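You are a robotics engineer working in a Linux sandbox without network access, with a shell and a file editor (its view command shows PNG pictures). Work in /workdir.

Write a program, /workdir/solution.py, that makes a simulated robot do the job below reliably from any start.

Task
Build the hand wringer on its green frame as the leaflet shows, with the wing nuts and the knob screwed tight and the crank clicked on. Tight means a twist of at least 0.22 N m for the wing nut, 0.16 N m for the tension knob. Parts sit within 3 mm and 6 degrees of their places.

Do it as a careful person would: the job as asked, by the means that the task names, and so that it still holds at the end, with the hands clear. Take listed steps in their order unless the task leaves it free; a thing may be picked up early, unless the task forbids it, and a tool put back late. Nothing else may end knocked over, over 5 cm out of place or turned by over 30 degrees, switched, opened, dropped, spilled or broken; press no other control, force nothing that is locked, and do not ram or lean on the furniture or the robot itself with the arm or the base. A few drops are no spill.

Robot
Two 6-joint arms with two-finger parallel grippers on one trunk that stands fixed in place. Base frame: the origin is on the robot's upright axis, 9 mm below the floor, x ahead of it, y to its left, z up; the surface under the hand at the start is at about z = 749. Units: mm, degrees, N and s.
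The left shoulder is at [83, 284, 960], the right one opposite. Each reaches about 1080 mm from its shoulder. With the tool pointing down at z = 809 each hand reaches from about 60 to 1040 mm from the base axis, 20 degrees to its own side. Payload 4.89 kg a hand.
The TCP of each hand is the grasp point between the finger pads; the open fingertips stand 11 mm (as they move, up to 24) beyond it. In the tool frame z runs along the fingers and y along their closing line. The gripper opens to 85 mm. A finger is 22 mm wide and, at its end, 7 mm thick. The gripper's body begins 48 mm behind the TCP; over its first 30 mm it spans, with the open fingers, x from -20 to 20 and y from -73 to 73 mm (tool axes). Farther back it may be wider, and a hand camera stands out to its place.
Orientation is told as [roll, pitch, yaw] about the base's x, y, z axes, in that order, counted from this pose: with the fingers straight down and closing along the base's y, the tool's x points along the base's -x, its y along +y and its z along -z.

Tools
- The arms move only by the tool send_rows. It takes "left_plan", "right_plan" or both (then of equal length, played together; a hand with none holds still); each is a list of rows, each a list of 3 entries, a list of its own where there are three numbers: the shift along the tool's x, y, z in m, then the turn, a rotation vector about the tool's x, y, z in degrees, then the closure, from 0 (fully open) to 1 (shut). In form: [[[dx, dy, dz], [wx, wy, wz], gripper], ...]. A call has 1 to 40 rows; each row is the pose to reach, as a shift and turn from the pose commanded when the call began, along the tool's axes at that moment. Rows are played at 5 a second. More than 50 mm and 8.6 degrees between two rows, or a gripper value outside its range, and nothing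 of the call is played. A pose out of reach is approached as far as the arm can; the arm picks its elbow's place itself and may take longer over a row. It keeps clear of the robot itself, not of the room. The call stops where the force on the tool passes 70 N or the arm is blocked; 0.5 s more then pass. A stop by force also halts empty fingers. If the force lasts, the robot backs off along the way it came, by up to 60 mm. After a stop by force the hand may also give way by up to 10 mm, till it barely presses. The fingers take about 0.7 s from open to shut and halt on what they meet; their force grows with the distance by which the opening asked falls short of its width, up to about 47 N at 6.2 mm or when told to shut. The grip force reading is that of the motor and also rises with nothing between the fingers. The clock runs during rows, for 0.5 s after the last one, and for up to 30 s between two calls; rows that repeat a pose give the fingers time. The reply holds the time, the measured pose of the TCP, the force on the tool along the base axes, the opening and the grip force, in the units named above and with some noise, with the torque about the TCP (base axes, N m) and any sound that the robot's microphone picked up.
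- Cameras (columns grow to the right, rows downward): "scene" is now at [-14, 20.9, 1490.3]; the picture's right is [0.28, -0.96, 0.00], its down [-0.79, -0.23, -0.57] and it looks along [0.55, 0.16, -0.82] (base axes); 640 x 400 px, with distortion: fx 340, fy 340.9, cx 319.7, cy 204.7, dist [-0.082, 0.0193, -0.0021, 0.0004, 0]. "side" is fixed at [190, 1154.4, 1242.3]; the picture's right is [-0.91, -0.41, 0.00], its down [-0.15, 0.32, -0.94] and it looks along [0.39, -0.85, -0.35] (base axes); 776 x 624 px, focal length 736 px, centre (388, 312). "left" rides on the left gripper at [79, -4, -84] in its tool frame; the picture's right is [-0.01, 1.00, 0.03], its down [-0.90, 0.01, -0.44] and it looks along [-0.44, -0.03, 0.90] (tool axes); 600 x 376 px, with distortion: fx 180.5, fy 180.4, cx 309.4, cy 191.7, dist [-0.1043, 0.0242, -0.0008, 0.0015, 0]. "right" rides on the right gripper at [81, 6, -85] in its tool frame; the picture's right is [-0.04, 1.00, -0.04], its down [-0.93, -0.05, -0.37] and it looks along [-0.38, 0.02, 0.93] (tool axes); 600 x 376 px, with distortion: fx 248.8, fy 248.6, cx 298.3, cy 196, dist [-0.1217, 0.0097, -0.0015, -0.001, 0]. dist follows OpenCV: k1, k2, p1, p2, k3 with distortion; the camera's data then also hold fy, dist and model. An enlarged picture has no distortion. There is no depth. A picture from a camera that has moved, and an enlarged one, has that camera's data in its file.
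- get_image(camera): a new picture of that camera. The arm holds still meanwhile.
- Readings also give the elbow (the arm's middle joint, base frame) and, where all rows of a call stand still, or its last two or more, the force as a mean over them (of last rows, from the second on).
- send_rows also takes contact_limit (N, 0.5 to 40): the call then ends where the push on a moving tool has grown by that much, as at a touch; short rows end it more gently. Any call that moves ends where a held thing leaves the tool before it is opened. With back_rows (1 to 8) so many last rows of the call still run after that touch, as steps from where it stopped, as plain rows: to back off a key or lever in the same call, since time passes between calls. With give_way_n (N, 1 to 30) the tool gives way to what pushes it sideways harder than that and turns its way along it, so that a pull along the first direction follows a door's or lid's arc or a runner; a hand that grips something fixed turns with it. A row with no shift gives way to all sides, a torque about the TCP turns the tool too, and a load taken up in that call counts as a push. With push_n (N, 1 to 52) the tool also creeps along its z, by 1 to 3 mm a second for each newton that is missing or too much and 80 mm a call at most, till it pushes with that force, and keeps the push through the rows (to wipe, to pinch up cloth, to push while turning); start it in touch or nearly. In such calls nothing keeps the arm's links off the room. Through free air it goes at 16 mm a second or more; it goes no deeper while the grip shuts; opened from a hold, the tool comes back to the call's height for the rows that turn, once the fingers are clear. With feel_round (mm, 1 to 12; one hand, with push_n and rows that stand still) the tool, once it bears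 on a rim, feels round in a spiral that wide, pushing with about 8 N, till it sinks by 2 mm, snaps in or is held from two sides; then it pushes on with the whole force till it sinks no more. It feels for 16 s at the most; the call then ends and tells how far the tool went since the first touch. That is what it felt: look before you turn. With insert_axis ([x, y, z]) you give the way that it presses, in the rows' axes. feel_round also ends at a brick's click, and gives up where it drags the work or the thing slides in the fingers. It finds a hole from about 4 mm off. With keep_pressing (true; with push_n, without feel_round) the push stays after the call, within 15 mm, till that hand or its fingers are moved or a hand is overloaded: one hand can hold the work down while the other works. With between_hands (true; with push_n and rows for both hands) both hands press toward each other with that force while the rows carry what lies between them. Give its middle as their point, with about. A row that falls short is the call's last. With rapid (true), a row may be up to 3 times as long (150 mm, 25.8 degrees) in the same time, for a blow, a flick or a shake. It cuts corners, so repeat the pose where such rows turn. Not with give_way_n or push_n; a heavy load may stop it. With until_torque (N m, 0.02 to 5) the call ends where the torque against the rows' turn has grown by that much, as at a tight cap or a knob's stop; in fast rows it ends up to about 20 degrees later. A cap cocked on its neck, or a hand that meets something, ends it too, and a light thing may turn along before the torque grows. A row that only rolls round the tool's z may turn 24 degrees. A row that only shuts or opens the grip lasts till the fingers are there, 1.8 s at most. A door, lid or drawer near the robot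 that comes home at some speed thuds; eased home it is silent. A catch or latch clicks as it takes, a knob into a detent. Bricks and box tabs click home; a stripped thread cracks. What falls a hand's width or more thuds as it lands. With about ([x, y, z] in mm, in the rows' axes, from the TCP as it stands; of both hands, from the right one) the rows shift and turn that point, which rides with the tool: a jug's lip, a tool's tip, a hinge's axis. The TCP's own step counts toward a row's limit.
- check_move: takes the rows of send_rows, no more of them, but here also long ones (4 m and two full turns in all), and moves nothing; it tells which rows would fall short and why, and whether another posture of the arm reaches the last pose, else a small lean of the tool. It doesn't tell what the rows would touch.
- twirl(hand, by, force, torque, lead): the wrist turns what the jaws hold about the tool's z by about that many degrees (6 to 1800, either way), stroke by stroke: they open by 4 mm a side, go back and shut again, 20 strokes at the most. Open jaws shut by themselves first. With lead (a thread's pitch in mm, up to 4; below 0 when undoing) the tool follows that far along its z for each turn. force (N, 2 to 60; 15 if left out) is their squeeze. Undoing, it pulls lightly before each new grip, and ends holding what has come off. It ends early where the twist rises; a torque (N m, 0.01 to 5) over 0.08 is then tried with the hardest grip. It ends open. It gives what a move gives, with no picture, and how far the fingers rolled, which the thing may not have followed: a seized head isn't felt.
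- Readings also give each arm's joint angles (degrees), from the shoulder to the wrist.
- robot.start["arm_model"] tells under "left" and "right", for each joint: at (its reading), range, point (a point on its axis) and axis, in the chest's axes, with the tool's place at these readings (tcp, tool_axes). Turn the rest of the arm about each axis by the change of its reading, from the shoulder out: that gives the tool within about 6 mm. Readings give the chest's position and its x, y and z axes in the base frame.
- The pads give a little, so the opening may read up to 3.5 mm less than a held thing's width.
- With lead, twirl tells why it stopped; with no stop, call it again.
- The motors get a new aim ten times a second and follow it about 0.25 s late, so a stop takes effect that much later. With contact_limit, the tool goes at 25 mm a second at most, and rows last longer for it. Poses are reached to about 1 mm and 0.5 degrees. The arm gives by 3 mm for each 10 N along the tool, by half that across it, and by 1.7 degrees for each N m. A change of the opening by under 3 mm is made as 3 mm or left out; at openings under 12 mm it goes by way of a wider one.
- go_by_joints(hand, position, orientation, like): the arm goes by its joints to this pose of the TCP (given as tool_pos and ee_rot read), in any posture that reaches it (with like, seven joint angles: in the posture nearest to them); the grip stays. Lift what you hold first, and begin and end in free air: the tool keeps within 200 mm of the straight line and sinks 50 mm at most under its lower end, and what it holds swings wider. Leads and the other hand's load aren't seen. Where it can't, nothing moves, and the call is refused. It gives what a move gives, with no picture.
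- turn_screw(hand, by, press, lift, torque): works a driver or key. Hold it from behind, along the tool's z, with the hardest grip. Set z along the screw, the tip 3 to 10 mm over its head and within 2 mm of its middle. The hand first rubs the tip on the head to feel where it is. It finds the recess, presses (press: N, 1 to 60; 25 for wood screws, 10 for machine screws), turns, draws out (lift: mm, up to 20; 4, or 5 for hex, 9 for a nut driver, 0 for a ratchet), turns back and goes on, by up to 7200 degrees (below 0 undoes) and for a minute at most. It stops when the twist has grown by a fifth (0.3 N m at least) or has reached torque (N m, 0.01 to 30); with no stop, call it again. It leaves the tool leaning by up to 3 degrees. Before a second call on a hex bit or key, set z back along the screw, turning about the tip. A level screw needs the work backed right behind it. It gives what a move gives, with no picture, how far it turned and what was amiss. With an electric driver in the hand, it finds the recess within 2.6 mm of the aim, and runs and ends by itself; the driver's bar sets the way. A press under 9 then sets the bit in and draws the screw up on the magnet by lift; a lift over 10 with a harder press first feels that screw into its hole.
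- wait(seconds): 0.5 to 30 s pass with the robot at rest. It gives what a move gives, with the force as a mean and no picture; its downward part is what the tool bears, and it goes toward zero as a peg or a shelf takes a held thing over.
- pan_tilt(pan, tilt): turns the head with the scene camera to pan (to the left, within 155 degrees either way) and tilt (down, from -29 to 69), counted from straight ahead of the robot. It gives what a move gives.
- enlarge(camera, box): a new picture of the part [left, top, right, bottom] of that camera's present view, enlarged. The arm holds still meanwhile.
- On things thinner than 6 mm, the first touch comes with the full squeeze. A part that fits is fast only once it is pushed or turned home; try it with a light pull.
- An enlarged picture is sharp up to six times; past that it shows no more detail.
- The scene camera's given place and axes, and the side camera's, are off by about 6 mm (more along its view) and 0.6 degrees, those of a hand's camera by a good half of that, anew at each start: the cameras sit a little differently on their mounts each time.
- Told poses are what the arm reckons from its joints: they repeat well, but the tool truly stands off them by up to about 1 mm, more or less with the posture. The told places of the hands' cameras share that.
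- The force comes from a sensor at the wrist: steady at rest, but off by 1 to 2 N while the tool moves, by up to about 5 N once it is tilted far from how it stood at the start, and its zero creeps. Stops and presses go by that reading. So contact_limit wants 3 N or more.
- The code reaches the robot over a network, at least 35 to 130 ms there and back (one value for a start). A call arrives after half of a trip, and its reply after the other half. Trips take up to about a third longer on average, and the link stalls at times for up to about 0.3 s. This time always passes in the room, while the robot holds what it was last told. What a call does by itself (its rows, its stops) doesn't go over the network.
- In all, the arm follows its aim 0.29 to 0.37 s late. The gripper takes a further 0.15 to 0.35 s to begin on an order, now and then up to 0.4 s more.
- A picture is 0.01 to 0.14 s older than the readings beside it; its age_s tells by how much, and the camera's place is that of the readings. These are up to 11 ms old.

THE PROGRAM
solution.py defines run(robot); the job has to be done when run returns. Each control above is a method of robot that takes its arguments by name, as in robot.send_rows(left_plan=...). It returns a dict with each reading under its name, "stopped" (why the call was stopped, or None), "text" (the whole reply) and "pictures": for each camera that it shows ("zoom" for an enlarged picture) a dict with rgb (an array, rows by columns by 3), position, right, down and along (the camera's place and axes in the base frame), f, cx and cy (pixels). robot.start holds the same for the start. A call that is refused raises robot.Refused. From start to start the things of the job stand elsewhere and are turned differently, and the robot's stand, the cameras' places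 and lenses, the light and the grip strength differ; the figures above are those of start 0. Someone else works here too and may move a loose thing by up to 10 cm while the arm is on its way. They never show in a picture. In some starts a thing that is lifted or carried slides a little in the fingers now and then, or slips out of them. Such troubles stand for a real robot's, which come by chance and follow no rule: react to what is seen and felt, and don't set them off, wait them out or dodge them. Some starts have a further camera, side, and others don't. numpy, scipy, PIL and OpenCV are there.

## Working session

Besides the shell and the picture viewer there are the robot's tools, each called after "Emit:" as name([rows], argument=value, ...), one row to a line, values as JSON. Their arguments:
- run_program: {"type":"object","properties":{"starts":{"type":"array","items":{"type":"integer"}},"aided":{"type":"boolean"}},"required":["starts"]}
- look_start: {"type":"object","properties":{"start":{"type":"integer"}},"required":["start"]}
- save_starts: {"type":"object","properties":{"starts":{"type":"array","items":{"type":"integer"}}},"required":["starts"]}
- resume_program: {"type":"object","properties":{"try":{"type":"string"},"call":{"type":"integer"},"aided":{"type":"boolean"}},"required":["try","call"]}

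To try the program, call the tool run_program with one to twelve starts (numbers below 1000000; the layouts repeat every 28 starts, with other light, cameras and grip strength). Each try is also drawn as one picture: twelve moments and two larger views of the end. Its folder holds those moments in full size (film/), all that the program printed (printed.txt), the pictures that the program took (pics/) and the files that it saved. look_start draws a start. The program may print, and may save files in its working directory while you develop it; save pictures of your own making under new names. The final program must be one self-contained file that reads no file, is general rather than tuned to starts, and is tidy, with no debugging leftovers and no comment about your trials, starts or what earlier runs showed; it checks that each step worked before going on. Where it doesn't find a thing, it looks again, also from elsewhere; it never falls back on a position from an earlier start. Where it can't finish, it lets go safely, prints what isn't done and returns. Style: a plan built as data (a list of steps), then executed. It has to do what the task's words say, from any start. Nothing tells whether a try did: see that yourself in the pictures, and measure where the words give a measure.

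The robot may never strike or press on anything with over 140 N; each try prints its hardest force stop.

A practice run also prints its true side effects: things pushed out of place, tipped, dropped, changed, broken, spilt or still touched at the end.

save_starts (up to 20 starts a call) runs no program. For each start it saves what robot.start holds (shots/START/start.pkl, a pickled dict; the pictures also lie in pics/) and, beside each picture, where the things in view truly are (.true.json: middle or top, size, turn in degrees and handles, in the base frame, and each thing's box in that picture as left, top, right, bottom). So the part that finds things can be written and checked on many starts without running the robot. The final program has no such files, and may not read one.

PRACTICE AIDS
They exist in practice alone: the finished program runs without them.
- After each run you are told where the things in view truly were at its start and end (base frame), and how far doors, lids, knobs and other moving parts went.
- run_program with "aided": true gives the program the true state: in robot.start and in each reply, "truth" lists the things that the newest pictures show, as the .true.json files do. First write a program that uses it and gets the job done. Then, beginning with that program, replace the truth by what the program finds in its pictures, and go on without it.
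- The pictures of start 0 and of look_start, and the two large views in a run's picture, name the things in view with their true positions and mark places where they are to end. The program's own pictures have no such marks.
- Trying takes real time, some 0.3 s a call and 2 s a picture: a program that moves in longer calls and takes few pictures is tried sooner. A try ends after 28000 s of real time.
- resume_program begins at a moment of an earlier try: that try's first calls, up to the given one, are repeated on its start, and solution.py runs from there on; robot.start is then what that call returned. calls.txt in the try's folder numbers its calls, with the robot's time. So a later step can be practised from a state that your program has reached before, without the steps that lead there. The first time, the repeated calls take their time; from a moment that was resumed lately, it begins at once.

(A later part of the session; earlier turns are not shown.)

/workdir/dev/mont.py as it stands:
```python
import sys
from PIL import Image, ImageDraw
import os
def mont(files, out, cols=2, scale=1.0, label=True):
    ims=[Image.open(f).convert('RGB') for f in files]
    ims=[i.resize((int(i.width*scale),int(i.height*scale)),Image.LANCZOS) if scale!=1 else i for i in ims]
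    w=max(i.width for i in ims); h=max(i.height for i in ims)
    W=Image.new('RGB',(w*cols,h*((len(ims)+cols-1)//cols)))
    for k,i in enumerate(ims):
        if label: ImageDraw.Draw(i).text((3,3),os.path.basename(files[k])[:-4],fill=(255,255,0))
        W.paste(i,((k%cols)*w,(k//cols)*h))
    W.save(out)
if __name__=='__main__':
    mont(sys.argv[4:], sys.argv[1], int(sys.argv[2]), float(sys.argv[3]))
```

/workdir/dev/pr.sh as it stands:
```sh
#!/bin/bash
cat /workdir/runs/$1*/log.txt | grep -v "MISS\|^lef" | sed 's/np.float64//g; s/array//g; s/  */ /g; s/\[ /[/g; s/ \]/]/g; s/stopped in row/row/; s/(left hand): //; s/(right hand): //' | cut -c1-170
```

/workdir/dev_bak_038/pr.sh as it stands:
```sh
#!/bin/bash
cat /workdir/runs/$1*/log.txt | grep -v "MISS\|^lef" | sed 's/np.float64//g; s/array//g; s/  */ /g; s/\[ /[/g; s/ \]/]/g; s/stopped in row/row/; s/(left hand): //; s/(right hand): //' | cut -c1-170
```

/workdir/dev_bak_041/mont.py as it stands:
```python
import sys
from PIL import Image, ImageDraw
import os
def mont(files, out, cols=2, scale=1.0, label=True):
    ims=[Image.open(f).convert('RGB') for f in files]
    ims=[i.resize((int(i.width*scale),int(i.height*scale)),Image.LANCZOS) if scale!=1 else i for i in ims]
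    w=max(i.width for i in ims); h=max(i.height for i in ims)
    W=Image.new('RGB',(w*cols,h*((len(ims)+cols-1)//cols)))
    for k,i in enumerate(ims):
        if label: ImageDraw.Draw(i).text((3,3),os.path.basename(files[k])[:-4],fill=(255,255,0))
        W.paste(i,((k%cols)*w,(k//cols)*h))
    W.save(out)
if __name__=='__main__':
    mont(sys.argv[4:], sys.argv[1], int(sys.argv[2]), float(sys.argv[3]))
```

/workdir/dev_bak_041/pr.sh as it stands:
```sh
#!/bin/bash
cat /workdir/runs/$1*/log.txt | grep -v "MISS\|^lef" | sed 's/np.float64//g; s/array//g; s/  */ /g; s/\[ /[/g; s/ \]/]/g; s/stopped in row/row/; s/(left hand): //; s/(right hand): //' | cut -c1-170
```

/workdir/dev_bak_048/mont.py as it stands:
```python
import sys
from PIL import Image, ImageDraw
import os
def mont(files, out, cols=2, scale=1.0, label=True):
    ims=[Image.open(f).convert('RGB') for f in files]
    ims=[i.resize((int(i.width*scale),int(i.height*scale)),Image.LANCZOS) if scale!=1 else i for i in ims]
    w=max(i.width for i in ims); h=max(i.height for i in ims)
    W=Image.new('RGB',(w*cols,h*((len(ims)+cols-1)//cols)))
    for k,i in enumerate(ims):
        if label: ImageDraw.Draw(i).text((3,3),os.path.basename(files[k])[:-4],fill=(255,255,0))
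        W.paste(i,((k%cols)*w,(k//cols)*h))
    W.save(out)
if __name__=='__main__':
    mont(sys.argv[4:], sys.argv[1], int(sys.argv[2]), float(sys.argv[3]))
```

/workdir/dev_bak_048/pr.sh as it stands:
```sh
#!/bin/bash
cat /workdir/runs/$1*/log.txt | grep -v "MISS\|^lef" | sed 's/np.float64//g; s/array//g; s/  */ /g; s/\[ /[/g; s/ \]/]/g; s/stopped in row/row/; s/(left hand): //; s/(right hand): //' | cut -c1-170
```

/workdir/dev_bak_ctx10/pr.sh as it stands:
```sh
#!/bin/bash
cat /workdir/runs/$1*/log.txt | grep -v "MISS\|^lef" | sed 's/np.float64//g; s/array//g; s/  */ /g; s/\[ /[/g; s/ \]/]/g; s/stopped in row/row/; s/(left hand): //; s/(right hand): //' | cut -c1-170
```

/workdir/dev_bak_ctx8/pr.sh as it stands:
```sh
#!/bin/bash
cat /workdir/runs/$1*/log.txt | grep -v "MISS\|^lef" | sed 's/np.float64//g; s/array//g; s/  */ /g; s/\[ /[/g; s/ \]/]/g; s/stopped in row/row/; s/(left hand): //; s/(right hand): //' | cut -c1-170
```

Emit:
run_program(starts=[292,293,294,295,296,297,298,299], aided=true)

```text
start 292: the program ran to its end; ended at 1286 s after 584 calls; force stops 0; side effects: none; picture: runs/050_start292/film.png
truly, at the start (base frame, mm): drip pan middle [546.0, 256.0, 761.0], turned -85.0 degrees; pale bearing block middle [395.0, -232.0, 761.0], turned -93.0 degrees; dark bearing block middle [531.0, 409.0, 767.0], turned 47.0 degrees; coil spring middle [507.0, -243.0, 764.0], turned -73.0 degrees; feed board middle [671.0, -135.0, 756.0], turned 6.0 degrees; pale bearing block middle [450.0, 40.0, 761.0], turned 83.0 degrees; dark bearing block middle [596.0, 478.0, 767.0], turned 40.0 degrees; coil spring middle [516.0, 110.0, 764.0], turned -11.0 degrees; feed board middle [637.0, -272.0, 756.0], turned -41.0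 degrees; grey roller middle [683.0, 605.0, 780.0], turned 80.0 degrees; white roller middle [687.0, 685.0, 780.0], turned 80.0 degrees; pressure bar middle [748.0, 483.0, 756.0], turned 173.0 degrees; top bridge middle [443.0, 220.0, 760.0], turned -93.0 degrees; gear guard middle [770.0, 405.0, 804.0], turned 51.0 degrees; wing nut middle [456.0, -12.0, 759.0], turned 133.0 degrees; wing nut middle [530.0, 69.0, 759.0], turned -24.0 degrees
truly, at the end (base frame, mm): drip pan middle [666.0, 229.0, 769.0], turned 87.0 degrees; pale bearing block middle [671.0, 334.0, 819.0], turned -94.0 degrees; dark bearing block middle [671.0, 334.0, 895.0], turned 86.0 degrees; coil spring middle [657.0, 124.0, 915.0], turned -93.0 degrees; feed board middle [606.0, 233.0, 836.0], turned 86.0 degrees; pale bearing block middle [658.0, 125.0, 819.0], turned 86.0 degrees; dark bearing block middle [658.0, 125.0, 895.0], turned 87.0 degrees; coil spring middle [671.0, 333.0, 915.0], turned 15.0 degrees; feed board middle [725.0, 225.0, 836.0], turned -94.0 degrees; grey roller middle [666.0, 227.0, 831.0], turned -4.0 degrees; white roller middle [666.0, 237.0, 877.0], turned -4.0 degrees; pressure bar middle [666.0, 230.0, 935.0], turned 86.0 degrees; top bridge middle [666.0, 229.0, 958.0], turned -93.0 degrees; gear guard middle [673.0, 362.0, 854.0], turned -94.0 degrees; wing nut middle [685.0, 122.0, 971.0], turned 80.0 degrees; wing nut middle [646.0, 335.0, 971.0], turned 108.0 degrees
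Fitting the drip pan: the fingers did not close on the drip pan.
The wringer is built.

start 293: the program ran to its end; ended at 1823 s after 813 calls; force stops 0; side effects: none; picture: runs/050_start293/film.png
truly, at the start (base frame, mm): drip pan middle [428.0, 300.0, 745.0], turned -81.0 degrees; pale bearing block middle [612.0, 77.0, 745.0], turned 177.0 degrees; dark bearing block middle [274.0, 592.0, 751.0], turned 155.0 degrees; coil spring middle [343.0, 13.0, 748.0], turned -123.0 degrees; feed board middle [565.0, -16.0, 740.0], turned -3.0 degrees; pale bearing block middle [415.0, 141.0, 745.0], turned -18.0 degrees; dark bearing block middle [349.0, 614.0, 751.0], turned -2.0 degrees; coil spring middle [299.0, 144.0, 748.0], turned 83.0 degrees; feed board middle [562.0, -99.0, 740.0], turned 6.0 degrees; grey roller middle [528.0, 669.0, 765.0], turned 96.0 degrees; white roller middle [507.0, 748.0, 765.0], turned 95.0 degrees; pressure bar middle [527.0, 596.0, 740.0], turned 0.0 degrees; top bridge middle [316.0, 330.0, 744.0], turned -90.0 degrees; gear guard middle [585.0, 494.0, 788.0], turned 169.0 degrees; wing nut middle [479.0, -203.0, 743.0], turned 79.0 degrees; wing nut middle [630.0, 148.0, 743.0], turned 65.0 degrees
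truly, at the end (base frame, mm): drip pan middle [532.0, 329.0, 753.0], turned 96.0 degrees; pale bearing block middle [519.0, 433.0, 803.0], turned -84.0 degrees; dark bearing block middle [542.0, 224.0, 879.0], turned 96.0 degrees; coil spring middle [542.0, 224.0, 899.0], turned -71.0 degrees; feed board middle [592.0, 334.0, 820.0], turned -84.0 degrees; pale bearing block middle [542.0, 224.0, 803.0], turned 96.0 degrees; dark bearing block middle [519.0, 433.0, 879.0], turned -84.0 degrees; coil spring middle [519.0, 433.0, 899.0], turned 104.0 degrees; feed board middle [471.0, 322.0, 820.0], turned 96.0 degrees; grey roller middle [532.0, 327.0, 816.0], turned 6.0 degrees; white roller middle [531.0, 336.0, 861.0], turned 6.0 degrees; pressure bar middle [532.0, 329.0, 919.0], turned -84.0 degrees; top bridge middle [531.0, 328.0, 942.0], turned -84.0 degrees; gear guard middle [517.0, 460.0, 838.0], turned -84.0 degrees; wing nut middle [494.0, 430.0, 955.0], turned -179.0 degrees; wing nut middle [568.0, 226.0, 955.0], turned 147.0 degrees
Fitting the top bridge: the top bridge slipped from the fingers.
Fitting the wing nut: the wing nut slipped from the fingers.
Fitting the crank: the crank does not go in as it is held.
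The wringer is built.

start 294: the program ran to its end; ended at 1764 s after 780 calls; force stops 0; side effects: none; picture: runs/050_start294/film.png
truly, at the start (base frame, mm): drip pan middle [690.0, 285.0, 752.0], turned -98.0 degrees; pale bearing block middle [661.0, 49.0, 753.0], turned 32.0 degrees; dark bearing block middle [580.0, -16.0, 758.0], turned 12.0 degrees; coil spring middle [658.0, -31.0, 755.0], turned 147.0 degrees; feed board middle [802.0, -60.0, 747.0], turned -22.0 degrees; pale bearing block middle [726.0, 409.0, 753.0], turned -35.0 degrees; dark bearing block middle [665.0, 119.0, 758.0], turned 148.0 degrees; coil spring middle [590.0, 57.0, 755.0], turned -122.0 degrees; feed board middle [787.0, -146.0, 747.0], turned -9.0 degrees; grey roller middle [711.0, 613.0, 772.0], turned 83.0 degrees; white roller middle [711.0, 693.0, 772.0], turned 83.0 degrees; pressure bar middle [843.0, 465.0, 747.0], turned -2.0 degrees; top bridge middle [556.0, 276.0, 751.0], turned -96.0 degrees; gear guard middle [600.0, 446.0, 795.0], turned -3.0 degrees; wing nut middle [650.0, 489.0, 750.0], turned 17.0 degrees; wing nut middle [571.0, -207.0, 750.0], turned 77.0 degrees
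truly, at the end (base frame, mm): drip pan middle [781.0, 268.0, 760.0], turned -94.0 degrees; pale bearing block middle [789.0, 373.0, 811.0], turned 86.0 degrees; dark bearing block middle [789.0, 373.0, 886.0], turned 86.0 degrees; coil spring middle [773.0, 165.0, 906.0], turned 177.0 degrees; feed board middle [842.0, 263.0, 827.0], turned -94.0 degrees; pale bearing block middle [773.0, 164.0, 811.0], turned -94.0 degrees; dark bearing block middle [773.0, 164.0, 886.0], turned 86.0 degrees; coil spring middle [789.0, 373.0, 906.0], turned -97.0 degrees; feed board middle [720.0, 272.0, 827.0], turned 86.0 degrees; grey roller middle [782.0, 266.0, 823.0], turned -4.0 degrees; white roller middle [782.0, 276.0, 868.0], turned -4.0 degrees; pressure bar middle [782.0, 269.0, 926.0], turned 86.0 degrees; top bridge middle [781.0, 268.0, 949.0], turned -94.0 degrees; gear guard middle [791.0, 400.0, 845.0], turned -94.0 degrees; wing nut middle [763.0, 375.0, 962.0], turned -69.0 degrees; wing nut middle [799.0, 161.0, 962.0], turned -99.0 degrees
Fitting the top bridge: the top bridge slipped from the fingers.
Fitting the wing nut: the fingers did not close on the wing nut.
Fitting the feed board: the feed board slipped from the fingers.
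Fitting the feed board: the feed board slipped from the fingers.
Fitting the feed board: the feed board has slid too far in the fingers.
The wringer is built.

start 295: the program ran to its end; ended at 1489 s after 656 calls; force stops 0; side effects: none; picture: runs/050_start295/film.png
truly, at the start (base frame, mm): drip pan middle [525.0, 44.0, 751.0], turned -85.0 degrees; pale bearing block middle [493.0, 224.0, 751.0], turned -43.0 degrees; dark bearing block middle [415.0, -29.0, 757.0], turned 135.0 degrees; coil spring middle [552.0, 173.0, 754.0], turned 3.0 degrees; feed board middle [692.0, -105.0, 746.0], turned -91.0 degrees; pale bearing block middle [475.0, -192.0, 751.0], turned -52.0 degrees; dark bearing block middle [523.0, -272.0, 757.0], turned -23.0 degrees; coil spring middle [465.0, -346.0, 754.0], turned -3.0 degrees; feed board middle [750.0, 344.0, 746.0], turned 175.0 degrees; grey roller middle [604.0, 513.0, 771.0], turned 62.0 degrees; white roller middle [633.0, 588.0, 771.0], turned 62.0 degrees; pressure bar middle [605.0, -369.0, 746.0], turned -163.0 degrees; top bridge middle [410.0, 138.0, 750.0], turned -89.0 degrees; gear guard middle [468.0, 308.0, 794.0], turned -139.0 degrees; wing nut middle [424.0, -131.0, 749.0], turned -2.0 degrees; wing nut middle [554.0, 277.0, 749.0], turned -106.0 degrees
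truly, at the end (base frame, mm): drip pan middle [645.0, 124.0, 759.0], turned -95.0 degrees; pale bearing block middle [654.0, 229.0, 809.0], turned 85.0 degrees; dark bearing block middle [654.0, 229.0, 885.0], turned 85.0 degrees; coil spring middle [654.0, 228.0, 905.0], turned -16.0 degrees; feed board middle [705.0, 118.0, 826.0], turned -95.0 degrees; pale bearing block middle [634.0, 20.0, 809.0], turned -95.0 degrees; dark bearing block middle [634.0, 20.0, 885.0], turned -95.0 degrees; coil spring middle [634.0, 20.0, 905.0], turned 28.0 degrees; feed board middle [584.0, 129.0, 826.0], turned 85.0 degrees; grey roller middle [645.0, 122.0, 822.0], turned -5.0 degrees; white roller middle [646.0, 132.0, 867.0], turned -5.0 degrees; pressure bar middle [645.0, 123.0, 925.0], turned -95.0 degrees; top bridge middle [645.0, 123.0, 948.0], turned -95.0 degrees; gear guard middle [657.0, 256.0, 844.0], turned -95.0 degrees; wing nut middle [661.0, 17.0, 961.0], turned 139.0 degrees; wing nut middle [628.0, 231.0, 961.0], turned -70.0 degrees
Fitting the pale bearing block: the pale bearing block has to be taken in another way.
Fitting the white roller: the white roller does not show in its place.
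Fitting the coil spring: the fingers did not close on the coil spring.
Fitting the top bridge: the top bridge slipped from the fingers.
Fitting the top bridge: the top bridge slipped from the fingers.
Fitting the feed board: the feed board slipped from the fingers.
The wringer is built.

start 296: the program ran to its end; ended at 2642 s after 1126 calls; force stops 0; side effects: none; picture: runs/050_start296/film.png
truly, at the start (base frame, mm): drip pan middle [378.0, 194.0, 744.0], turned -85.0 degrees; pale bearing block middle [419.0, 35.0, 745.0], turned 5.0 degrees; dark bearing block middle [227.0, 467.0, 750.0], turned 92.0 degrees; coil spring middle [276.0, -124.0, 747.0], turned -35.0 degrees; feed board middle [531.0, -154.0, 739.0], turned 17.0 degrees; pale bearing block middle [399.0, -19.0, 745.0], turned -170.0 degrees; dark bearing block middle [469.0, 362.0, 750.0], turned 13.0 degrees; coil spring middle [299.0, -76.0, 747.0], turned -68.0 degrees; feed board middle [499.0, -271.0, 739.0], turned 4.0 degrees; grey roller middle [521.0, 466.0, 764.0], turned 103.0 degrees; white roller middle [493.0, 542.0, 764.0], turned 103.0 degrees; pressure bar middle [312.0, 700.0, 739.0], turned 179.0 degrees; top bridge middle [292.0, 107.0, 743.0], turned -90.0 degrees; gear guard middle [251.0, 336.0, 787.0], turned -31.0 degrees; wing nut middle [576.0, 32.0, 742.0], turned 90.0 degrees; wing nut middle [461.0, -341.0, 742.0], turned 118.0 degrees
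truly, at the end (base frame, mm): drip pan middle [504.0, 184.0, 752.0], turned 95.0 degrees; pale bearing block middle [513.0, 79.0, 803.0], turned -85.0 degrees; dark bearing block middle [513.0, 79.0, 878.0], turned 95.0 degrees; coil spring middle [513.0, 79.0, 898.0], turned -74.0 degrees; feed board middle [443.0, 177.0, 819.0], turned 95.0 degrees; pale bearing block middle [494.0, 289.0, 803.0], turned -85.0 degrees; dark bearing block middle [494.0, 288.0, 878.0], turned 95.0 degrees; coil spring middle [494.0, 289.0, 898.0], turned -18.0 degrees; feed board middle [564.0, 188.0, 819.0], turned 95.0 degrees; grey roller middle [504.0, 182.0, 815.0], turned 5.0 degrees; white roller middle [502.0, 191.0, 860.0], turned 5.0 degrees; pressure bar middle [504.0, 184.0, 918.0], turned 95.0 degrees; top bridge middle [504.0, 184.0, 941.0], turned -85.0 degrees; gear guard middle [492.0, 317.0, 837.0], turned -85.0 degrees; wing nut middle [539.0, 81.0, 954.0], turned 72.0 degrees; wing nut middle [469.0, 286.0, 954.0], turned 162.0 degrees
Fitting the drip pan: the fingers did not close on the drip pan.
Fitting the crank: the crank does not come to hang down.
Fitting the crank: the crank does not come to hang down.
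Fitting the crank: the crank does not come to hang down.
Fitting the crank: the crank does not come to hang down.
Fitting the crank: the crank does not come to hang down.
Fitting the crank: the crank does not come to hang down.
Fitting the crank: the crank does not come to hang down.
Fitting the crank: the crank does not come to hang down.
The wringer is built.

start 297: the program ran to its end; ended at 3168 s after 1331 calls; force stops 0; side effects: none; picture: runs/050_start297/film.png
truly, at the start (base frame, mm): drip pan middle [462.0, 112.0, 747.0], turned -92.0 degrees; pale bearing block middle [522.0, 159.0, 747.0], turned -61.0 degrees; dark bearing block middle [609.0, -74.0, 753.0], turned -107.0 degrees; coil spring middle [533.0, 111.0, 750.0], turned -159.0 degrees; feed board middle [584.0, -284.0, 742.0], turned -14.0 degrees; pale bearing block middle [363.0, -369.0, 747.0], turned -61.0 degrees; dark bearing block middle [448.0, -120.0, 753.0], turned -106.0 degrees; coil spring middle [323.0, -170.0, 750.0], turned -35.0 degrees; feed board middle [623.0, 365.0, 742.0], turned -175.0 degrees; grey roller middle [489.0, 475.0, 767.0], turned 97.0 degrees; white roller middle [469.0, 554.0, 767.0], turned 97.0 degrees; pressure bar middle [556.0, -359.0, 742.0], turned 172.0 degrees; top bridge middle [380.0, 162.0, 746.0], turned -91.0 degrees; gear guard middle [500.0, 276.0, 790.0], turned 159.0 degrees; wing nut middle [668.0, 166.0, 745.0], turned 146.0 degrees; wing nut middle [676.0, 5.0, 745.0], turned -10.0 degrees
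truly, at the end (base frame, mm): drip pan middle [590.0, 119.0, 755.0], turned 87.0 degrees; pale bearing block middle [582.0, 15.0, 805.0], turned -93.0 degrees; dark bearing block middle [594.0, 225.0, 880.0], turned -93.0 degrees; coil spring middle [582.0, 15.0, 900.0], turned -163.0 degrees; feed board middle [650.0, 116.0, 822.0], turned 87.0 degrees; pale bearing block middle [594.0, 225.0, 805.0], turned -93.0 degrees; dark bearing block middle [583.0, 15.0, 880.0], turned -93.0 degrees; coil spring middle [594.0, 225.0, 900.0], turned 21.0 degrees; feed board middle [528.0, 124.0, 822.0], turned 87.0 degrees; grey roller middle [589.0, 118.0, 817.0], turned -3.0 degrees; white roller middle [589.0, 127.0, 863.0], turned -3.0 degrees; pressure bar middle [588.0, 119.0, 920.0], turned -93.0 degrees; top bridge middle [589.0, 120.0, 944.0], turned -93.0 degrees; gear guard middle [597.0, 252.0, 840.0], turned -93.0 degrees; wing nut middle [609.0, 13.0, 957.0], turned -99.0 degrees; wing nut middle [569.0, 226.0, 957.0], turned -129.0 degrees
Fitting the coil spring: the coil spring does not show in its place.
Fitting the crank: the crank does not come to hang down.
Fitting the crank: the crank does not come to hang down.
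Fitting the crank: the crank does not come to hang down.
Fitting the crank: the crank does not come to hang down.
Fitting the crank: the crank does not come to hang down.
Fitting the crank: the crank does not come to hang down.
Fitting the crank: the crank does not come to hang down.
Fitting the crank: the crank does not come to hang down.
Fitting the crank: the crank does not come to hang down.
Fitting the crank: the crank does not come to hang down.
Fitting the crank: the crank does not come to hang down.
Fitting the crank: the crank does not come to hang down.
Fitting the crank: the crank does not come to hang down.
Fitting the crank: the crank does not come to hang down.
Not fitted: crank.

start 298: the program ran to its end; ended at 1412 s after 605 calls; force stops 0; side effects: none; picture: runs/050_start298/film.png
truly, at the start (base frame, mm): drip pan middle [435.0, 230.0, 749.0], turned -84.0 degrees; pale bearing block middle [457.0, -78.0, 749.0], turned -62.0 degrees; dark bearing block middle [340.0, 44.0, 755.0], turned 95.0 degrees; coil spring middle [351.0, 444.0, 752.0], turned -160.0 degrees; feed board middle [609.0, -119.0, 744.0], turned -3.0 degrees; pale bearing block middle [364.0, -45.0, 749.0], turned 21.0 degrees; dark bearing block middle [707.0, 6.0, 755.0], turned -138.0 degrees; coil spring middle [490.0, 92.0, 752.0], turned 122.0 degrees; feed board middle [617.0, -244.0, 744.0], turned 170.0 degrees; grey roller middle [643.0, 623.0, 768.0], turned 111.0 degrees; white roller middle [605.0, 694.0, 768.0], turned 111.0 degrees; pressure bar middle [732.0, 398.0, 744.0], turned 12.0 degrees; top bridge middle [344.0, 229.0, 748.0], turned -87.0 degrees; gear guard middle [474.0, 457.0, 792.0], turned 152.0 degrees; wing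 nut middle [445.0, -249.0, 747.0], turned -152.0 degrees; wing nut middle [417.0, 564.0, 747.0], turned 49.0 degrees
truly, at the end (base frame, mm): drip pan middle [564.0, 264.0, 759.0], turned 91.0 degrees; pale bearing block middle [564.0, 161.0, 807.0], turned -89.0 degrees; dark bearing block middle [564.0, 161.0, 883.0], turned 91.0 degrees; coil spring middle [564.0, 161.0, 903.0], turned 155.0 degrees; feed board middle [624.0, 266.0, 824.0], turned -89.0 degrees; pale bearing block middle [561.0, 371.0, 807.0], turned 91.0 degrees; dark bearing block middle [561.0, 371.0, 883.0], turned -89.0 degrees; coil spring middle [562.0, 370.0, 903.0], turned 153.0 degrees; feed board middle [503.0, 265.0, 824.0], turned -89.0 degrees; grey roller middle [564.0, 264.0, 819.0], turned 1.0 degrees; white roller middle [564.0, 274.0, 865.0], turned 1.0 degrees; pressure bar middle [564.0, 265.0, 923.0], turned -89.0 degrees; top bridge middle [563.0, 265.0, 946.0], turned -89.0 degrees; gear guard middle [562.0, 399.0, 842.0], turned -89.0 degrees; wing nut middle [591.0, 161.0, 959.0], turned 144.0 degrees; wing nut middle [536.0, 370.0, 959.0], turned -63.0 degrees
Fitting the drip pan: the drip pan has slid too far in the fingers.
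The wringer is built.

start 299: the program ran to its end; ended at 2599 s after 976 calls; force stops 0; side effects: none; picture: runs/050_start299/film.png
truly, at the start (base frame, mm): drip pan middle [495.0, 187.0, 757.0], turned -104.0 degrees; pale bearing block middle [542.0, 420.0, 758.0], turned -153.0 degrees; dark bearing block middle [465.0, -196.0, 763.0], turned -71.0 degrees; coil spring middle [727.0, 78.0, 760.0], turned 123.0 degrees; feed board middle [577.0, -88.0, 752.0], turned -13.0 degrees; pale bearing block middle [766.0, 376.0, 758.0], turned -94.0 degrees; dark bearing block middle [550.0, -146.0, 763.0], turned 84.0 degrees; coil spring middle [391.0, 2.0, 760.0], turned -150.0 degrees; feed board middle [595.0, -255.0, 752.0], turned -153.0 degrees; grey roller middle [685.0, 615.0, 777.0], turned 66.0 degrees; white roller middle [708.0, 693.0, 777.0], turned 66.0 degrees; pressure bar middle [590.0, 479.0, 752.0], turned -21.0 degrees; top bridge middle [413.0, 266.0, 756.0], turned -104.0 degrees; gear guard middle [429.0, 631.0, 800.0], turned -7.0 degrees; wing nut middle [430.0, 65.0, 755.0], turned -95.0 degrees; wing nut middle [713.0, 0.0, 755.0], turned -26.0 degrees
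truly, at the end (base frame, mm): drip pan middle [616.0, 248.0, 765.0], turned -95.0 degrees; pale bearing block middle [623.0, 354.0, 816.0], turned 85.0 degrees; dark bearing block middle [607.0, 144.0, 891.0], turned -95.0 degrees; coil spring middle [607.0, 144.0, 911.0], turned 134.0 degrees; feed board middle [554.0, 253.0, 832.0], turned 85.0 degrees; pale bearing block middle [606.0, 145.0, 816.0], turned -95.0 degrees; dark bearing block middle [623.0, 354.0, 891.0], turned 85.0 degrees; coil spring middle [623.0, 354.0, 911.0], turned -125.0 degrees; feed board middle [675.0, 244.0, 832.0], turned -95.0 degrees; grey roller middle [615.0, 247.0, 828.0], turned -5.0 degrees; white roller middle [616.0, 257.0, 873.0], turned -5.0 degrees; pressure bar middle [616.0, 248.0, 931.0], turned 85.0 degrees; top bridge middle [615.0, 248.0, 954.0], turned -94.0 degrees; gear guard middle [625.0, 382.0, 850.0], turned -95.0 degrees; wing nut middle [633.0, 142.0, 967.0], turned -61.0 degrees; wing nut middle [597.0, 355.0, 967.0], turned -66.0 degrees
Fitting the pale bearing block: the fingers did not close on the pale bearing block.
Fitting the gear guard: the gear guard has to be taken in another way.
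Fitting the crank: the crank does not come to hang down.
Fitting the crank: the crank does not come to hang down.
Fitting the crank: the crank does not come to hang down.
Fitting the crank: the crank does not come to hang down.
Fitting the crank: the crank does not come to hang down.
Fitting the crank: the crank does not come to hang down.
The wringer is built.
```

```bash
cd /workdir/dev; for s in 292 293 294 295 298; do echo "-- $s"; ./pr.sh 050_start$s | awk '/^== crank/{p=1} p' | grep -E "square|wound|pushed|== crank" | cut -c1-150; done; for s in 296 297 299; do echo "-- $s"; ./pr.sh 050_start$s | awk '/^== crank/{p=1} p' | grep -E "square|wound|pushed|== crank" | cut -c1-130 | head -11; done
```

```text
-- 292
== crank right 0.0 [0.38 -121.42 81.39 0.1 8.94 -0.02]
 pushed True -3.42 [-10.1 -39. 1.1] snap
 square 0.78 [0.36 1.43 0.39 -0. -72.85 -0.04]
 wound False [0.16 0.34 -0.11] [1.5 0.7 -1.3] None (([14.97, -1. , 0.]), -3.803646434807739)
 square 0.78 [0.24 1.21 0.51 -0.01 0.21 -0.02]
-- 293
== crank right 0.5 [0.51 -122.21 82.51 0.08 4.53 0.03]
 square 0.79 [-0.61 0.31 0.78 0.07 6.61 0.03]
== crank right 0.0 [-0.61 -120.19 82.78 0.07 6.61 0.03]
 pushed True -2.15 [2.1 -25.5 1.3] snap
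 square 0.81 [-0.83 1.25 1.07 -0.01 -61.82 -0.02]
 wound False [0.02 0.4 -0.13] [1. 1.1 1.3] None (([13.55, 16.17, -0.]), 4.044260428168786)
 square 0.77 [-0.93 1.14 1.16 -0. 0.32 0.]
-- 294
== crank right 2.0 [0.59 -121.85 82.43 0.08 3.29 0.02]
 pushed True -1.81 [-14.4 -38.2 3.2] snap
 square 0.78 [-0.44 0.98 0.52 -0. -73.14 0.01]
 wound False [0.34 0.3 0.19] [2.8 0.5 1.5] None (([14.96, -1.11, 0.]), -4.231035551322467)
 square 0.78 [-0.86 0.43 0.8 -0.01 -0.34 0.01]
-- 295
== crank right 0.0 [0.63 -122.23 81.42 0.07 8.84 -0.]
 pushed True -2.19 [-9. -37.7 4.4] snap
 square 0.78 [0.19 0.82 1.38 -0.01 -67.29 -0.02]
 wound False [0.79 -0.23 0.28] [1.7 -1.5 1.8] None (([14.93, -1.4 , 0.]), -5.36102153204902)
 square 0.81 [-0.08 0.48 1.4 -0.01 0.26 -0.]
-- 298
== crank left 0.0 [0.77 -122.18 83.03 0.1 4.63 0.02]
 pushed True -3.37 [-8.6 -27. 2.6] snap
 square 0.77 [-1.23 2.07 1.2 -0. -70.77 0.]
 wound False [-0.39 -0.11 0.11] [2.3 -1. 0.4] None (([14.95, 14.88, -0.]), -1.1257279595806773)
 square 0.78 [-1.32 1.98 1.27 -0.03 -0.07 0.02]
-- 296
== crank right 0.0 [0.16 -122.66 82.79 0.11 7.76 0.04]
 pushed True -2.35 [-2.3 -33.6 2.9] snap
 square 0.75 [-0.51 1.17 0.74 0.01 -75.52 -0.]
 wound False [0.99 0.64 0.72] [2.1 1.1 1.2] None (([14.94, 1.32, -0.]), 5.053740663634224)
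 square 0.77 [-0.83 0.62 -0.25 -0.01 -3.98 0.02]
 wound False [0.39 -0.06 0.02] [0.7 0.9 1.1] None (([14.94, 1.32, -0.]), 5.053740663634224)
 square 0.78 [-1.03 0.8 -0.12 -0.01 -3.83 0.02]
 wound False [-0.11 0.24 0.52] [1.2 0.1 0.9] None (([14.94, 1.32, -0.]), 5.053740663634224)
 square 0.78 [-0.84 0.87 -0.23 -0.01 -3.71 0.01]
 wound False [0.69 -0.16 0.22] [0.5 -0.1 0.9] None (([14.94, 1.32, -0.]), 5.053740663634224)
 square 0.77 [-0.9 0.9 -0.27 -0.01 -3.63 0.02]
-- 297
== crank right 0.0 [0.18 -122.11 82.77 0.11 7.22 0.01]
 pushed True -2.09 [-4.9 -34.8 2.7] snap
 square 0.75 [-0.75 1.24 0.18 0.01 -75.81 0.02]
 wound False [0.78 0.27 0.36] [2.7 -0.2 1.6] None (([14.98, -0.84, 0.]), -3.2139519768875107)
 square 0.81 [-0.88 1.28 0.39 0.01 -4.13 0.02]
 wound False [0.38 0.47 0.36] [2.2 -2.1 1.1] None (([14.98, -0.84, 0.]), -3.2139519768875107)
 square 0.8 [-0.76 1.02 0.25 0. -4. 0.03]
 wound False [0.48 -0.03 -0.04] [1.1 -1.4 0.4] None (([14.98, -0.84, 0.]), -3.2139519768875107)
 square 0.8 [-0.8 1.06 0.12 0.01 -3.95 0.02]
 wound False [0.28 -0.03 -0.14] [0.8 -0.9 0.8] None (([14.98, -0.84, 0.]), -3.2139519768875107)
 square 0.82 [-0.86 0.91 0.16 0. -3.92 0.02]
-- 299
== crank right 0.0 [0.33 -122.09 82.44 0.1 5.87 -0.]
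 pushed True -2.35 [-8.9 -37.1 -0.9] snap
 square 0.77 [-0.35 1.21 0.57 -0.01 -70.84 -0.01]
 wound False [0.24 0.2 -0.18] [-0.1 -0.6 0.8] None (([16.26, 13.43, -0.]), -6.4366782507416245)
 square 0.83 [-0.55 0.98 0.01 0. -5.8 0.01]
 wound False [0.14 -0.2 0.22] [-1. 0.3 1.1] None (([16.26, 13.43, -0.]), -6.4366782507416245)
 square 0.83 [-0.33 0.97 0.01 0.01 -5.87 0.01]
 wound False [0.14 -0.3 -0.08] [-1.2 0.4 1.2] None (([16.26, 13.43, -0.]), -6.4366782507416245)
 square 0.87 [-0.67 0.64 -0.2 0.01 -6.04 0.01]
 wound False [0.64 -0.4 -0.48] [-1. -0.1 1.] None (([16.26, 13.43, -0.]), -6.4366782507416245)
 square 0.89 [-0.9 0.35 -0.23 0.02 -5.96 0.01]
```

```bash
cd /workdir/dev && python3 mont.py /tmp/m.png 3 0.9 $(ls ../runs/050_start299/d*wound.jpg | head -2) $(ls ../runs/050_start299/d*square.jpg | sed -n 3p) $(ls ../runs/050_start292/d*wound.jpg | head -1) $(ls ../runs/050_start292/d*square.jpg | sed -n 2,3p); for s in 296 299; do ./pr.sh 050_start$s | awk '/^== crank/{p=1} p' | grep -E "square" | awk '{printf "%s ",$7}'; echo; done
```

```text
-75.52 -3.98 -3.83 -3.71 -3.63 -3.98 -3.53 -3.64 -3.47 -3.54 -3.83 -3.58 -3.59 -3.55 -3.6 -3.46 -3.58 -3.62 -3.47 -3.56 -3.52 -3.4 -3.36 -3.45 -3.48 -3.37 -3.53 -3.5 -3.55 -3.4 -3.43 -3.22 -3.42 -3.34 -3.3 -3.44 -3.36 -3.27 -3.15 -3.11 -3.66 -3.22 -3.2 -3. 
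-70.84 -5.8 -5.87 -6.04 -5.96 -6.26 -5.46 -5.18 -5.15 -5.11 -5.59 -5.13 -4.98 -4.8 -4.8 -4.78 -4.56 -4.38 -4.36 -4.33 -4.48 -3.69 -3.78 -3.71 -3.6 -3.93 -3.44 -3.4 -3.58 -3.31 -3.64 -3.42 -3.31 -2.82 
```

View /tmp/m.png

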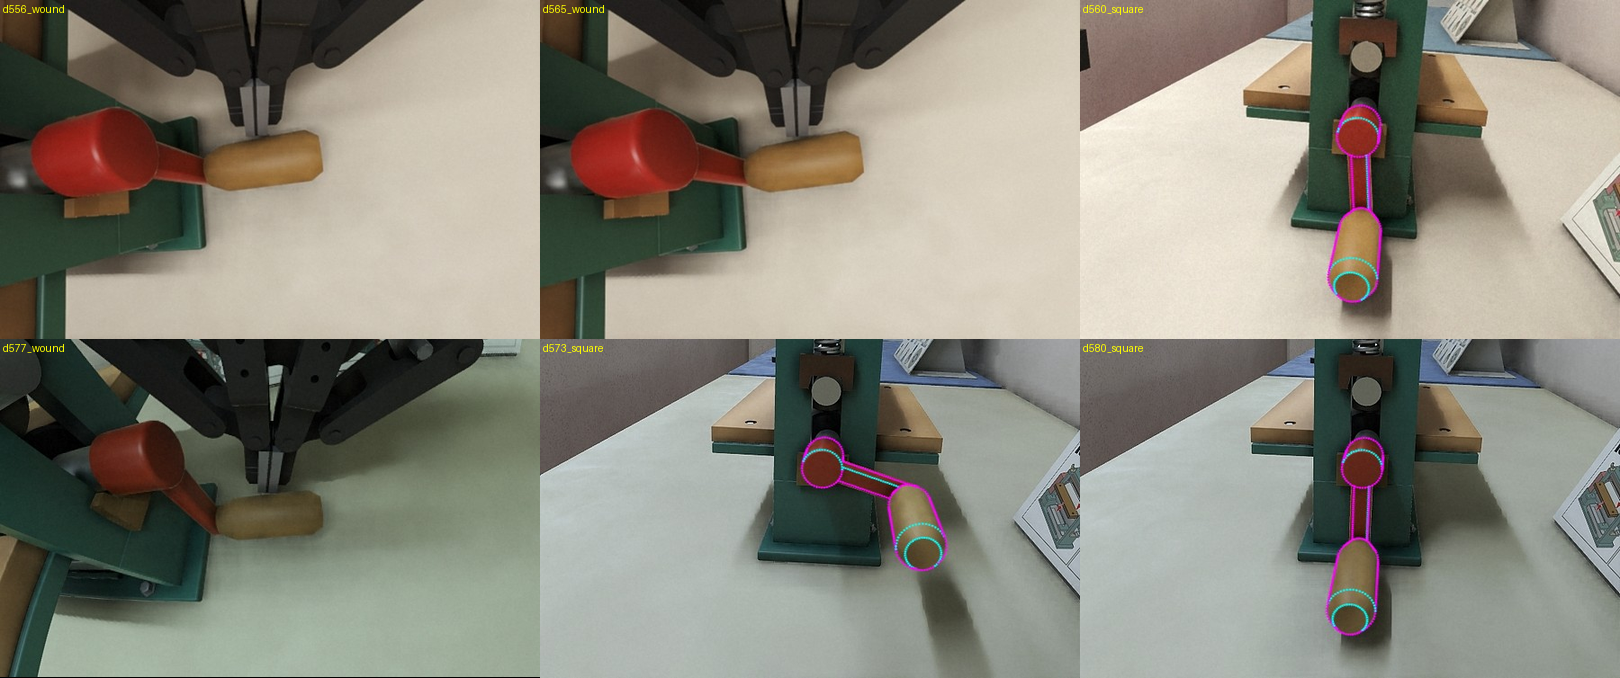

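```bash
cd /workdir/dev && ./pr.sh 050_start298 | awk '/^survey/{p=1} /^DONE drip/{print; p=0} p' | grep -v "best pose\|sightings" | cut -c1-190; ls ../runs/050_start298/ | grep drip; echo; ./pr.sh 050_start293 | awk '/^DONE feed board/{buf=""} {buf=buf"\n"$0} END{print buf}' | grep -v "best pose\|sightings" | cut -c1-170 | awk 'NR<16'; grep -n "^PAN" -A14 p2_parts.py; grep -n "^FRAME\|^UPPER_FRAME\|^FRAME_" -B12 -A6 p2_parts.py | head -50
```

```text
survey []
SURVEY 39 87.6 163 37
 locate drip pan left 0.9 [0.13 0.56 -0.39 0. -0. 0.]
 grip False 51.9 52 [0.29 -0.12 -0.51 0.1 0.11 -0.16] [0.3 -0.1 0.8]
 locate drip pan left 0.54 [-0.32 13.32 -0.09 0. 0. 0.46]
== drip pan left 0.0 release at 0.0
 in hand [0.29, 0.46, 0.48, 0.49, 0.48, 0.49] 0.63 [-0.39 -0.64 4.98 -0.14 -39.11 0.56 0.43] TRUE[0.3 49. 38.4]
Fitting the drip pan: the drip pan has slid too far in the fingers.
 in hand [0.42, 0.47, 0.5, 0.49, 0.48, 0.5] 0.62 [0. -0.02 -3.71 -0.15 13.91 0.66 -0.18] TRUE[-6.8 61.1 -8.2]
 in hand [0.42, 0.45, 0.42, 0.44, 0.42, 0.42] 0.48 [0.01 -0.05 -0.03 -0. -0.13 -0.07 -0.01] TRUE[-7.9 60.9 6.4]
 set down [0.21 0.16 1.25 -0.17 0.03 -0.12] [-0.7 -0.8 -0.1]
 let go 65.2 [-0.7 -1.1 -0.3] None
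 inspect drip pan 0.62 0.64 [427.46 285.04 742.15] [0.02 -0.02 1.] TRUE[-2.5 19. 6.9]
 locate drip pan left 0.96 [0.08 -16.7 1. -0. -0. -0.02]
 grip False 51.9 52 [0.5 -0.27 0.2 -0.06 0.3 -0.09] [0.6 -0.8 0.4]
 locate drip pan left 0.6 [-1.35 2.15 0.44 0.01 -0.01 -0.41]
== drip pan left 0.0 release at 0.0
 in hand [0.75, 0.7, 0.68, 0.68, 0.75, 0.76] 0.71 [-1.65 -1.09 -4.04 -0.29 1.84 -0.48 0.77] TRUE[0.2 -5.7 0.9]
 in hand [0.73, 0.73, 0.73, 0.73, 0.73, 0.78] 0.8 [4.67 -0.01 1.84 0.09 -0.71 0.05 -2.61] TRUE[0.9 -1.5 3.3]
 guide 0.96 [0.21 -0.29 -0.36 0. 0. 0.]
 feed True [-0.07 -0.38 2.18 -0.52 0.02 -0.04] [-0.07 -0.38 0.] [0.2 -0.6 -0.1] None
 let go 65.2 [0.5 -0.2 0.4] None
 seated 0.86 0.62 [0.32 -0.62 0.84 -0.41 0.03 0.19] TRUE[1.1 -0.9 2.9]
DONE drip pan 86 217.0 283 49
d041_locate_drip_pan.jpg
d045_locate_drip_pan.jpg
d048_held_drip_pan.jpg
d054_held_drip_pan.jpg
d056_held_drip_pan.jpg
d068_inspect_drip_pan.jpg
d071_locate_drip_pan.jpg
d075_locate_drip_pan.jpg
d079_held_drip_pan.jpg
d081_held_drip_pan.jpg
d086_seated_drip_pan.jpg


DONE feed board 626 1488.5 1482 120
 square 0.79 [0.51 -1.71 0.51 0.08 4.53 0.03]
 locate crank right 0.97 [0.19 0.07 0.98 0.03 0.02 -0.55]
 grip False 25.9 26 [-0.39 0.58 0.03 0.31 -0.08 -0.08] [-0.6 0. 0.1]
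 locate crank right 0.81 [-0.36 0.21 0.08 0.01 -0. -0.23]
== crank right 0.5 [0.51 -122.21 82.51 0.08 4.53 0.03]
 in hand [0.73, 0.59, 0.73, 0.73, 0.73, 0.73] 0.93 [-0.39 0.38 0.69 -1.61 -0.87 -0.09 0.19] 
 in hand [0.71, 0.71, 0.71, 0.71, 0.72, 0.73] 0.86 [-0.02 0.32 0.04 -5.25 0.39 -0.13 -0.04] 
 feed True [0.24 -15.16 -0.1 -0.31 0.04 0.27] [0.24 -0. -0.1] [1.4 -1.7 -0.2] None
 in hand [0.69, 0.69, 0.68, 0.69, 0.69, 0.7] 0.91 [0.02 -0.35 0.2 5.03 -0.69 -0.48 0.05] 
 feed True [1.03 -13.92 0.24 0.08 0.22 0.27] [-0.07 -0. 0.24] [1. -1.2 -1.] None
 in hand [0.71, 0.71, 0.72, 0.71, 0.72, 0.72] 0.93 [0.03 0.06 -0.16 -0.51 0.37 -0.04 -0.03] 
 feed True [-0.83 -12.25 1.71 0.31 -0.07 0.35] [0.27 -0. 1.71] [0.7 -0.6 -0.5] None
 in hand [0.7, 0.7, 0.7, 0.7, 0.7, 0.7] 0.93 [0.07 -0.01 -0.03 -0.08 -0.06 -0.04 -0.04] 
183:PAN = Kind(
184-    "drip pan", "steel", Shape([np.vstack([pan_outline(0, 0), pan_outline(0, 21.7)])], [(pan_outline(2, 21.7), Z)]),
185-    detail=Shape([box(pm(23.9), pm(83.9), (0, 2))] + mirrored([box((23.9, 25.9), pm(82), (0, 21.7))], 0)
186-                 + mirrored([box(pm(22), (83.9, 85.9), (0, 21.7))], 1)),
187-    twins=spins(180), tumbled=[turn(x=180), turn(x=90), turn(y=90)],
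188-    holds=pinches(along((22, 10, 35), 15), X, 52, (6,), LITTLE),
189-    others=pinches(along((0, 45), 15), X, 52, (6,), SLIGHT) + pinches(along((66,), 11), X, 52, (6, 1.5), ALL_ROUND)
190-    + pinches(along((0, 35), 7), X, 52, (6,), SLIGHT, Z)
191-    + pinches([(-14, y, 11) for y in (0, 70)], Z, 21.7, (6,), (0,) + HALFWAY, X))
192-PALE = Kind(
193-    "pale bearing block", "wood", Shape(bearing_solids(), step=1.0),
194-    count=2, twins=spins(180), tumbled=[turn(x=90), turn(y=90), turn(x=180)],
195-    holds=pinches([(0, 0, 9.5)], Y, 23.4, (4.5, 1.5, -0.5), SLIGHT + (-45, 45, -53, 53)),
196-    others=pinches([(0, 0, 9.5)], Y, 23.4, (4.5, 0), ALL_ROUND) + pinches([(0, 0, 9.5)], X, 36, (4.5, 0), ALL_ROUND))
197-DARK = Kind(
169-        self.tumbled = [self.resting(face, 0) for face in self.tumbled]
170-        self.toppling = [self.resting(face, 0) for face in self.toppling]
171-
172-    def resting(self, face, height):
173-        x, y, _ = apply(face, self.shape.centre)
174-        return shift(-x, -y, height - apply(face, self.shape.corners)[:, 2].min()) @ face
175-
176-
177-LITTLE = (0, -15, 15)
178-SLIGHT = LITTLE + (-30, 30)
179-HALFWAY = (-45, 45, -37, 37, -53, 53)
180-
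181:FRAME = Kind("frame", "green", frame_shape())
182:UPPER_FRAME = Shape([solid for solid in FRAME.shape.solids if solid[:, 2].max() > 15], step=6.0)
183-PAN = Kind(
184-    "drip pan", "steel", Shape([np.vstack([pan_outline(0, 0), pan_outline(0, 21.7)])], [(pan_outline(2, 21.7), Z)]),
185-    detail=Shape([box(pm(23.9), pm(83.9), (0, 2))] + mirrored([box((23.9, 25.9), pm(82), (0, 21.7))], 0)
186-                 + mirrored([box(pm(22), (83.9, 85.9), (0, 21.7))], 1)),
187-    twins=spins(180), tumbled=[turn(x=180), turn(x=90), turn(y=90)],
188-    holds=pinches(along((22, 10, 35), 15), X, 52, (6,), LITTLE),
```

```bash
cd /workdir/dev && python3 mont.py /tmp/m.png 3 0.9 ../runs/050_start298/d0{41,45,48,68,71,75,79,81,86}_*drip_pan.jpg; grep -n "^def frame_shape" -A28 p2_parts.py; ./pr.sh 050_start293 | awk '/^DONE feed board/{buf=""} {buf=buf"\n"$0} END{print buf}' | grep  "feed True\|feed False" | cut -c1-100
```

```text
92:def frame_shape():
93-    post = np.vstack([box((10.5, 36), (100, 110), (SLOT_FLOOR, POST_TOP - 5)), box((13.5, 36), (101.5, 108.5), (POST_TOP,))])
94-    solids = mirrored([post, box((30.2, 83.8), (73.2, 99.8), (73, 80)), peg(3.5, 80, 91.3, 60, 82)], 0, 1)
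95-    solids += mirrored([box(pm(36), (100, 110), (8, SLOT_FLOOR)), box(pm(19.8), (88, 91), (8, 12))], 1)
96-    solids += mirrored([box((28, 31), pm(59.8), (8, 12)), box((32.8, 36.6), (110, 149), (50, 60)),
97-                        box((24, 32.8), (110, 117), (50, 59))], 0)
98-    solids += [box(pm(44.6), (-121.8, 150.5), (0, 8)), box(pm(36.6), (110, 149), (8, 50)),
99-               box(pm(36.6), (149, 152.3), (50, 60.5))]
100-    for x, y in STUDS:
101-        solids += [peg(4, POST_TOP, STUD_TOP, x, y, 1.0), peg(3.85, POST_TOP, 208.3, -x, y)]
102-    return Shape(solids, step=3.0)
103-
104-
105-def bearing_solids():
106-    horn = np.vstack([box((10.3, 18), (5.7, 11.7), (14,)), box((11.8, 18), (7.1, 11.7), (23,))])
107-    return [box(pm(10), pm(5.7), (0, 14))] + mirrored([box(pm(18), (5.7, 11.7), (0, 14))], 1) + mirrored([horn], 0, 1)
108-
109-
110-def roller_solids():
111-    return [lathe([(21, -91.5), (23, -89.5), (23, 89.5), (21, 91.5)], axis=1, sides=32),
112-            lathe([(9.9, -120.5), (9.9, 120.5)], axis=1), lathe([(25.8, 120.5), (25.8, 132.5)], axis=1)]
113-
114-
115-def pan_outline(inset, z):
116-    corner = np.array([(19.9, 79.9, z)]) + (6 - inset) * np.array([X, unit(X + Y), Y])
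117-    return np.vstack([corner, corner[::-1] * [-1, 1, 1], corner * [-1, -1, 1], corner[::-1] * [1, -1, 1]])
118-
119-
120-def nut_solids():
 feed True [0.24 -15.16 -0.1 -0.31 0.04 0.27] [0.24 -0. -0.1] [1.4 -1.7 -0.2] None
 feed True [1.03 -13.92 0.24 0.08 0.22 0.27] [-0.07 -0. 0.24] [1. -1.2 -1.] None
 feed True [-0.83 -12.25 1.71 0.31 -0.07 0.35] [0.27 -0. 1.71] [0.7 -0.6 -0.5] None
 feed True [-1. -12.59 1.73 -0.34 0.31 0.43] [-0.28 -0. -0.66] [0. -1.8 -0.2] None
 feed True [-0.04 -13.48 0.53 -0.13 0.03 0.53] [-0.04 -0. 0.53] [1.1 -1.4 -0.2] None
 feed True [-2.14 -13.46 0.9 -0.04 0.33 0.15] [0.06 -0. 0.9] [2. -1.4 -0.8] None
 feed True [-1.76 -13.2 1.16 -0.03 -0.06 0.48] [-0.66 -0. 0.06] [0.5 -1.2 -0.3] None
 feed True [-1.41 -14.01 -0.38 0.04 -0.07 0.57] [-0.31 -0. 0.72] [-0.4 0. -1.] None
 feed True [0.39 -12.97 1.25 0.01 -0.16 0.48] [0.36 -0. 0.12] [1. -1.8 -0.4] None
 feed True [-2.36 -14.35 0.29 -0.04 0.49 0.64] [-0.13 -0. 1.42] [0. -2.1 -0.4] None
 feed True [-1.79 -13.4 1.04 -0.38 -0.11 0.36] [0.61 -0. 0.19] [1. -2.4 -0.6] None
 feed True [-1.81 -13.47 0.95 -0.15 -0.16 0.28] [0.42 -0. -0.18] [1.6 -1.5 -0.6] None
 feed True [-0.3 -13.87 -0.18 0.35 0.53 0.32] [-0.33 -0. 0.95] [0.1 0.1 -0.3] None
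 feed True [-0.42 -12.7 1. -0.17 -0.17 0.37] [0.01 -0. 0.8] [1. -1.5 -0.6] None
 feed True [0.92 -13.64 0.53 0.05 0.2 0.44] [-0.38 -0. 0.53] [1. -1.1 -0.2] None
 feed True [-0.78 -11.19 1.74 -0.09 0.2 0.28] [-0.88 -0. -0.34] [-2.2 2. -0.8] None
 feed True [-1.7 -12.86 1.82 -0.13 -0.14 0.12] [0.6 -0. -0.26] [0.7 0.2 -1.] None
 feed True [-3.04 -14.26 0.08 -0.14 0.16 0.16] [0.46 -0. 0.08] [1.4 -1.2 -1.1] None
 feed True [-2.71 -14.11 -2.92 -0.08 0.22 0.53] [-0.41 -0. -0.84] [-1. -1. -0.9] None
 feed True [-0.32 -10.56 -2.87 -0.04 0.01 0.22] [-0.42 -0. -0.79] [0. 0.3 -1.] None
 feed True [-0.57 -12.62 0.93 0.14 5.12 0.05] [0.53 -0. 0.93] [0.7 1.5 0.] None
 feed True [-0.12 -12.43 1.84 -0.02 5.19 0.27] [0.23 -0. 0.54] [0.8 -1.3 -0.9] None
 feed True [-1.58 -13.84 -0.22 -0.17 -4.85 0.17] [-0.48 -0. -0.22] [0.2 0.3 -1.2] None
 feed False [0.49 0.41 -0.28 0.23 -0.15 -0.19] [0.49 0. -0.28] [0.2 -0.8 -1.3] None
```

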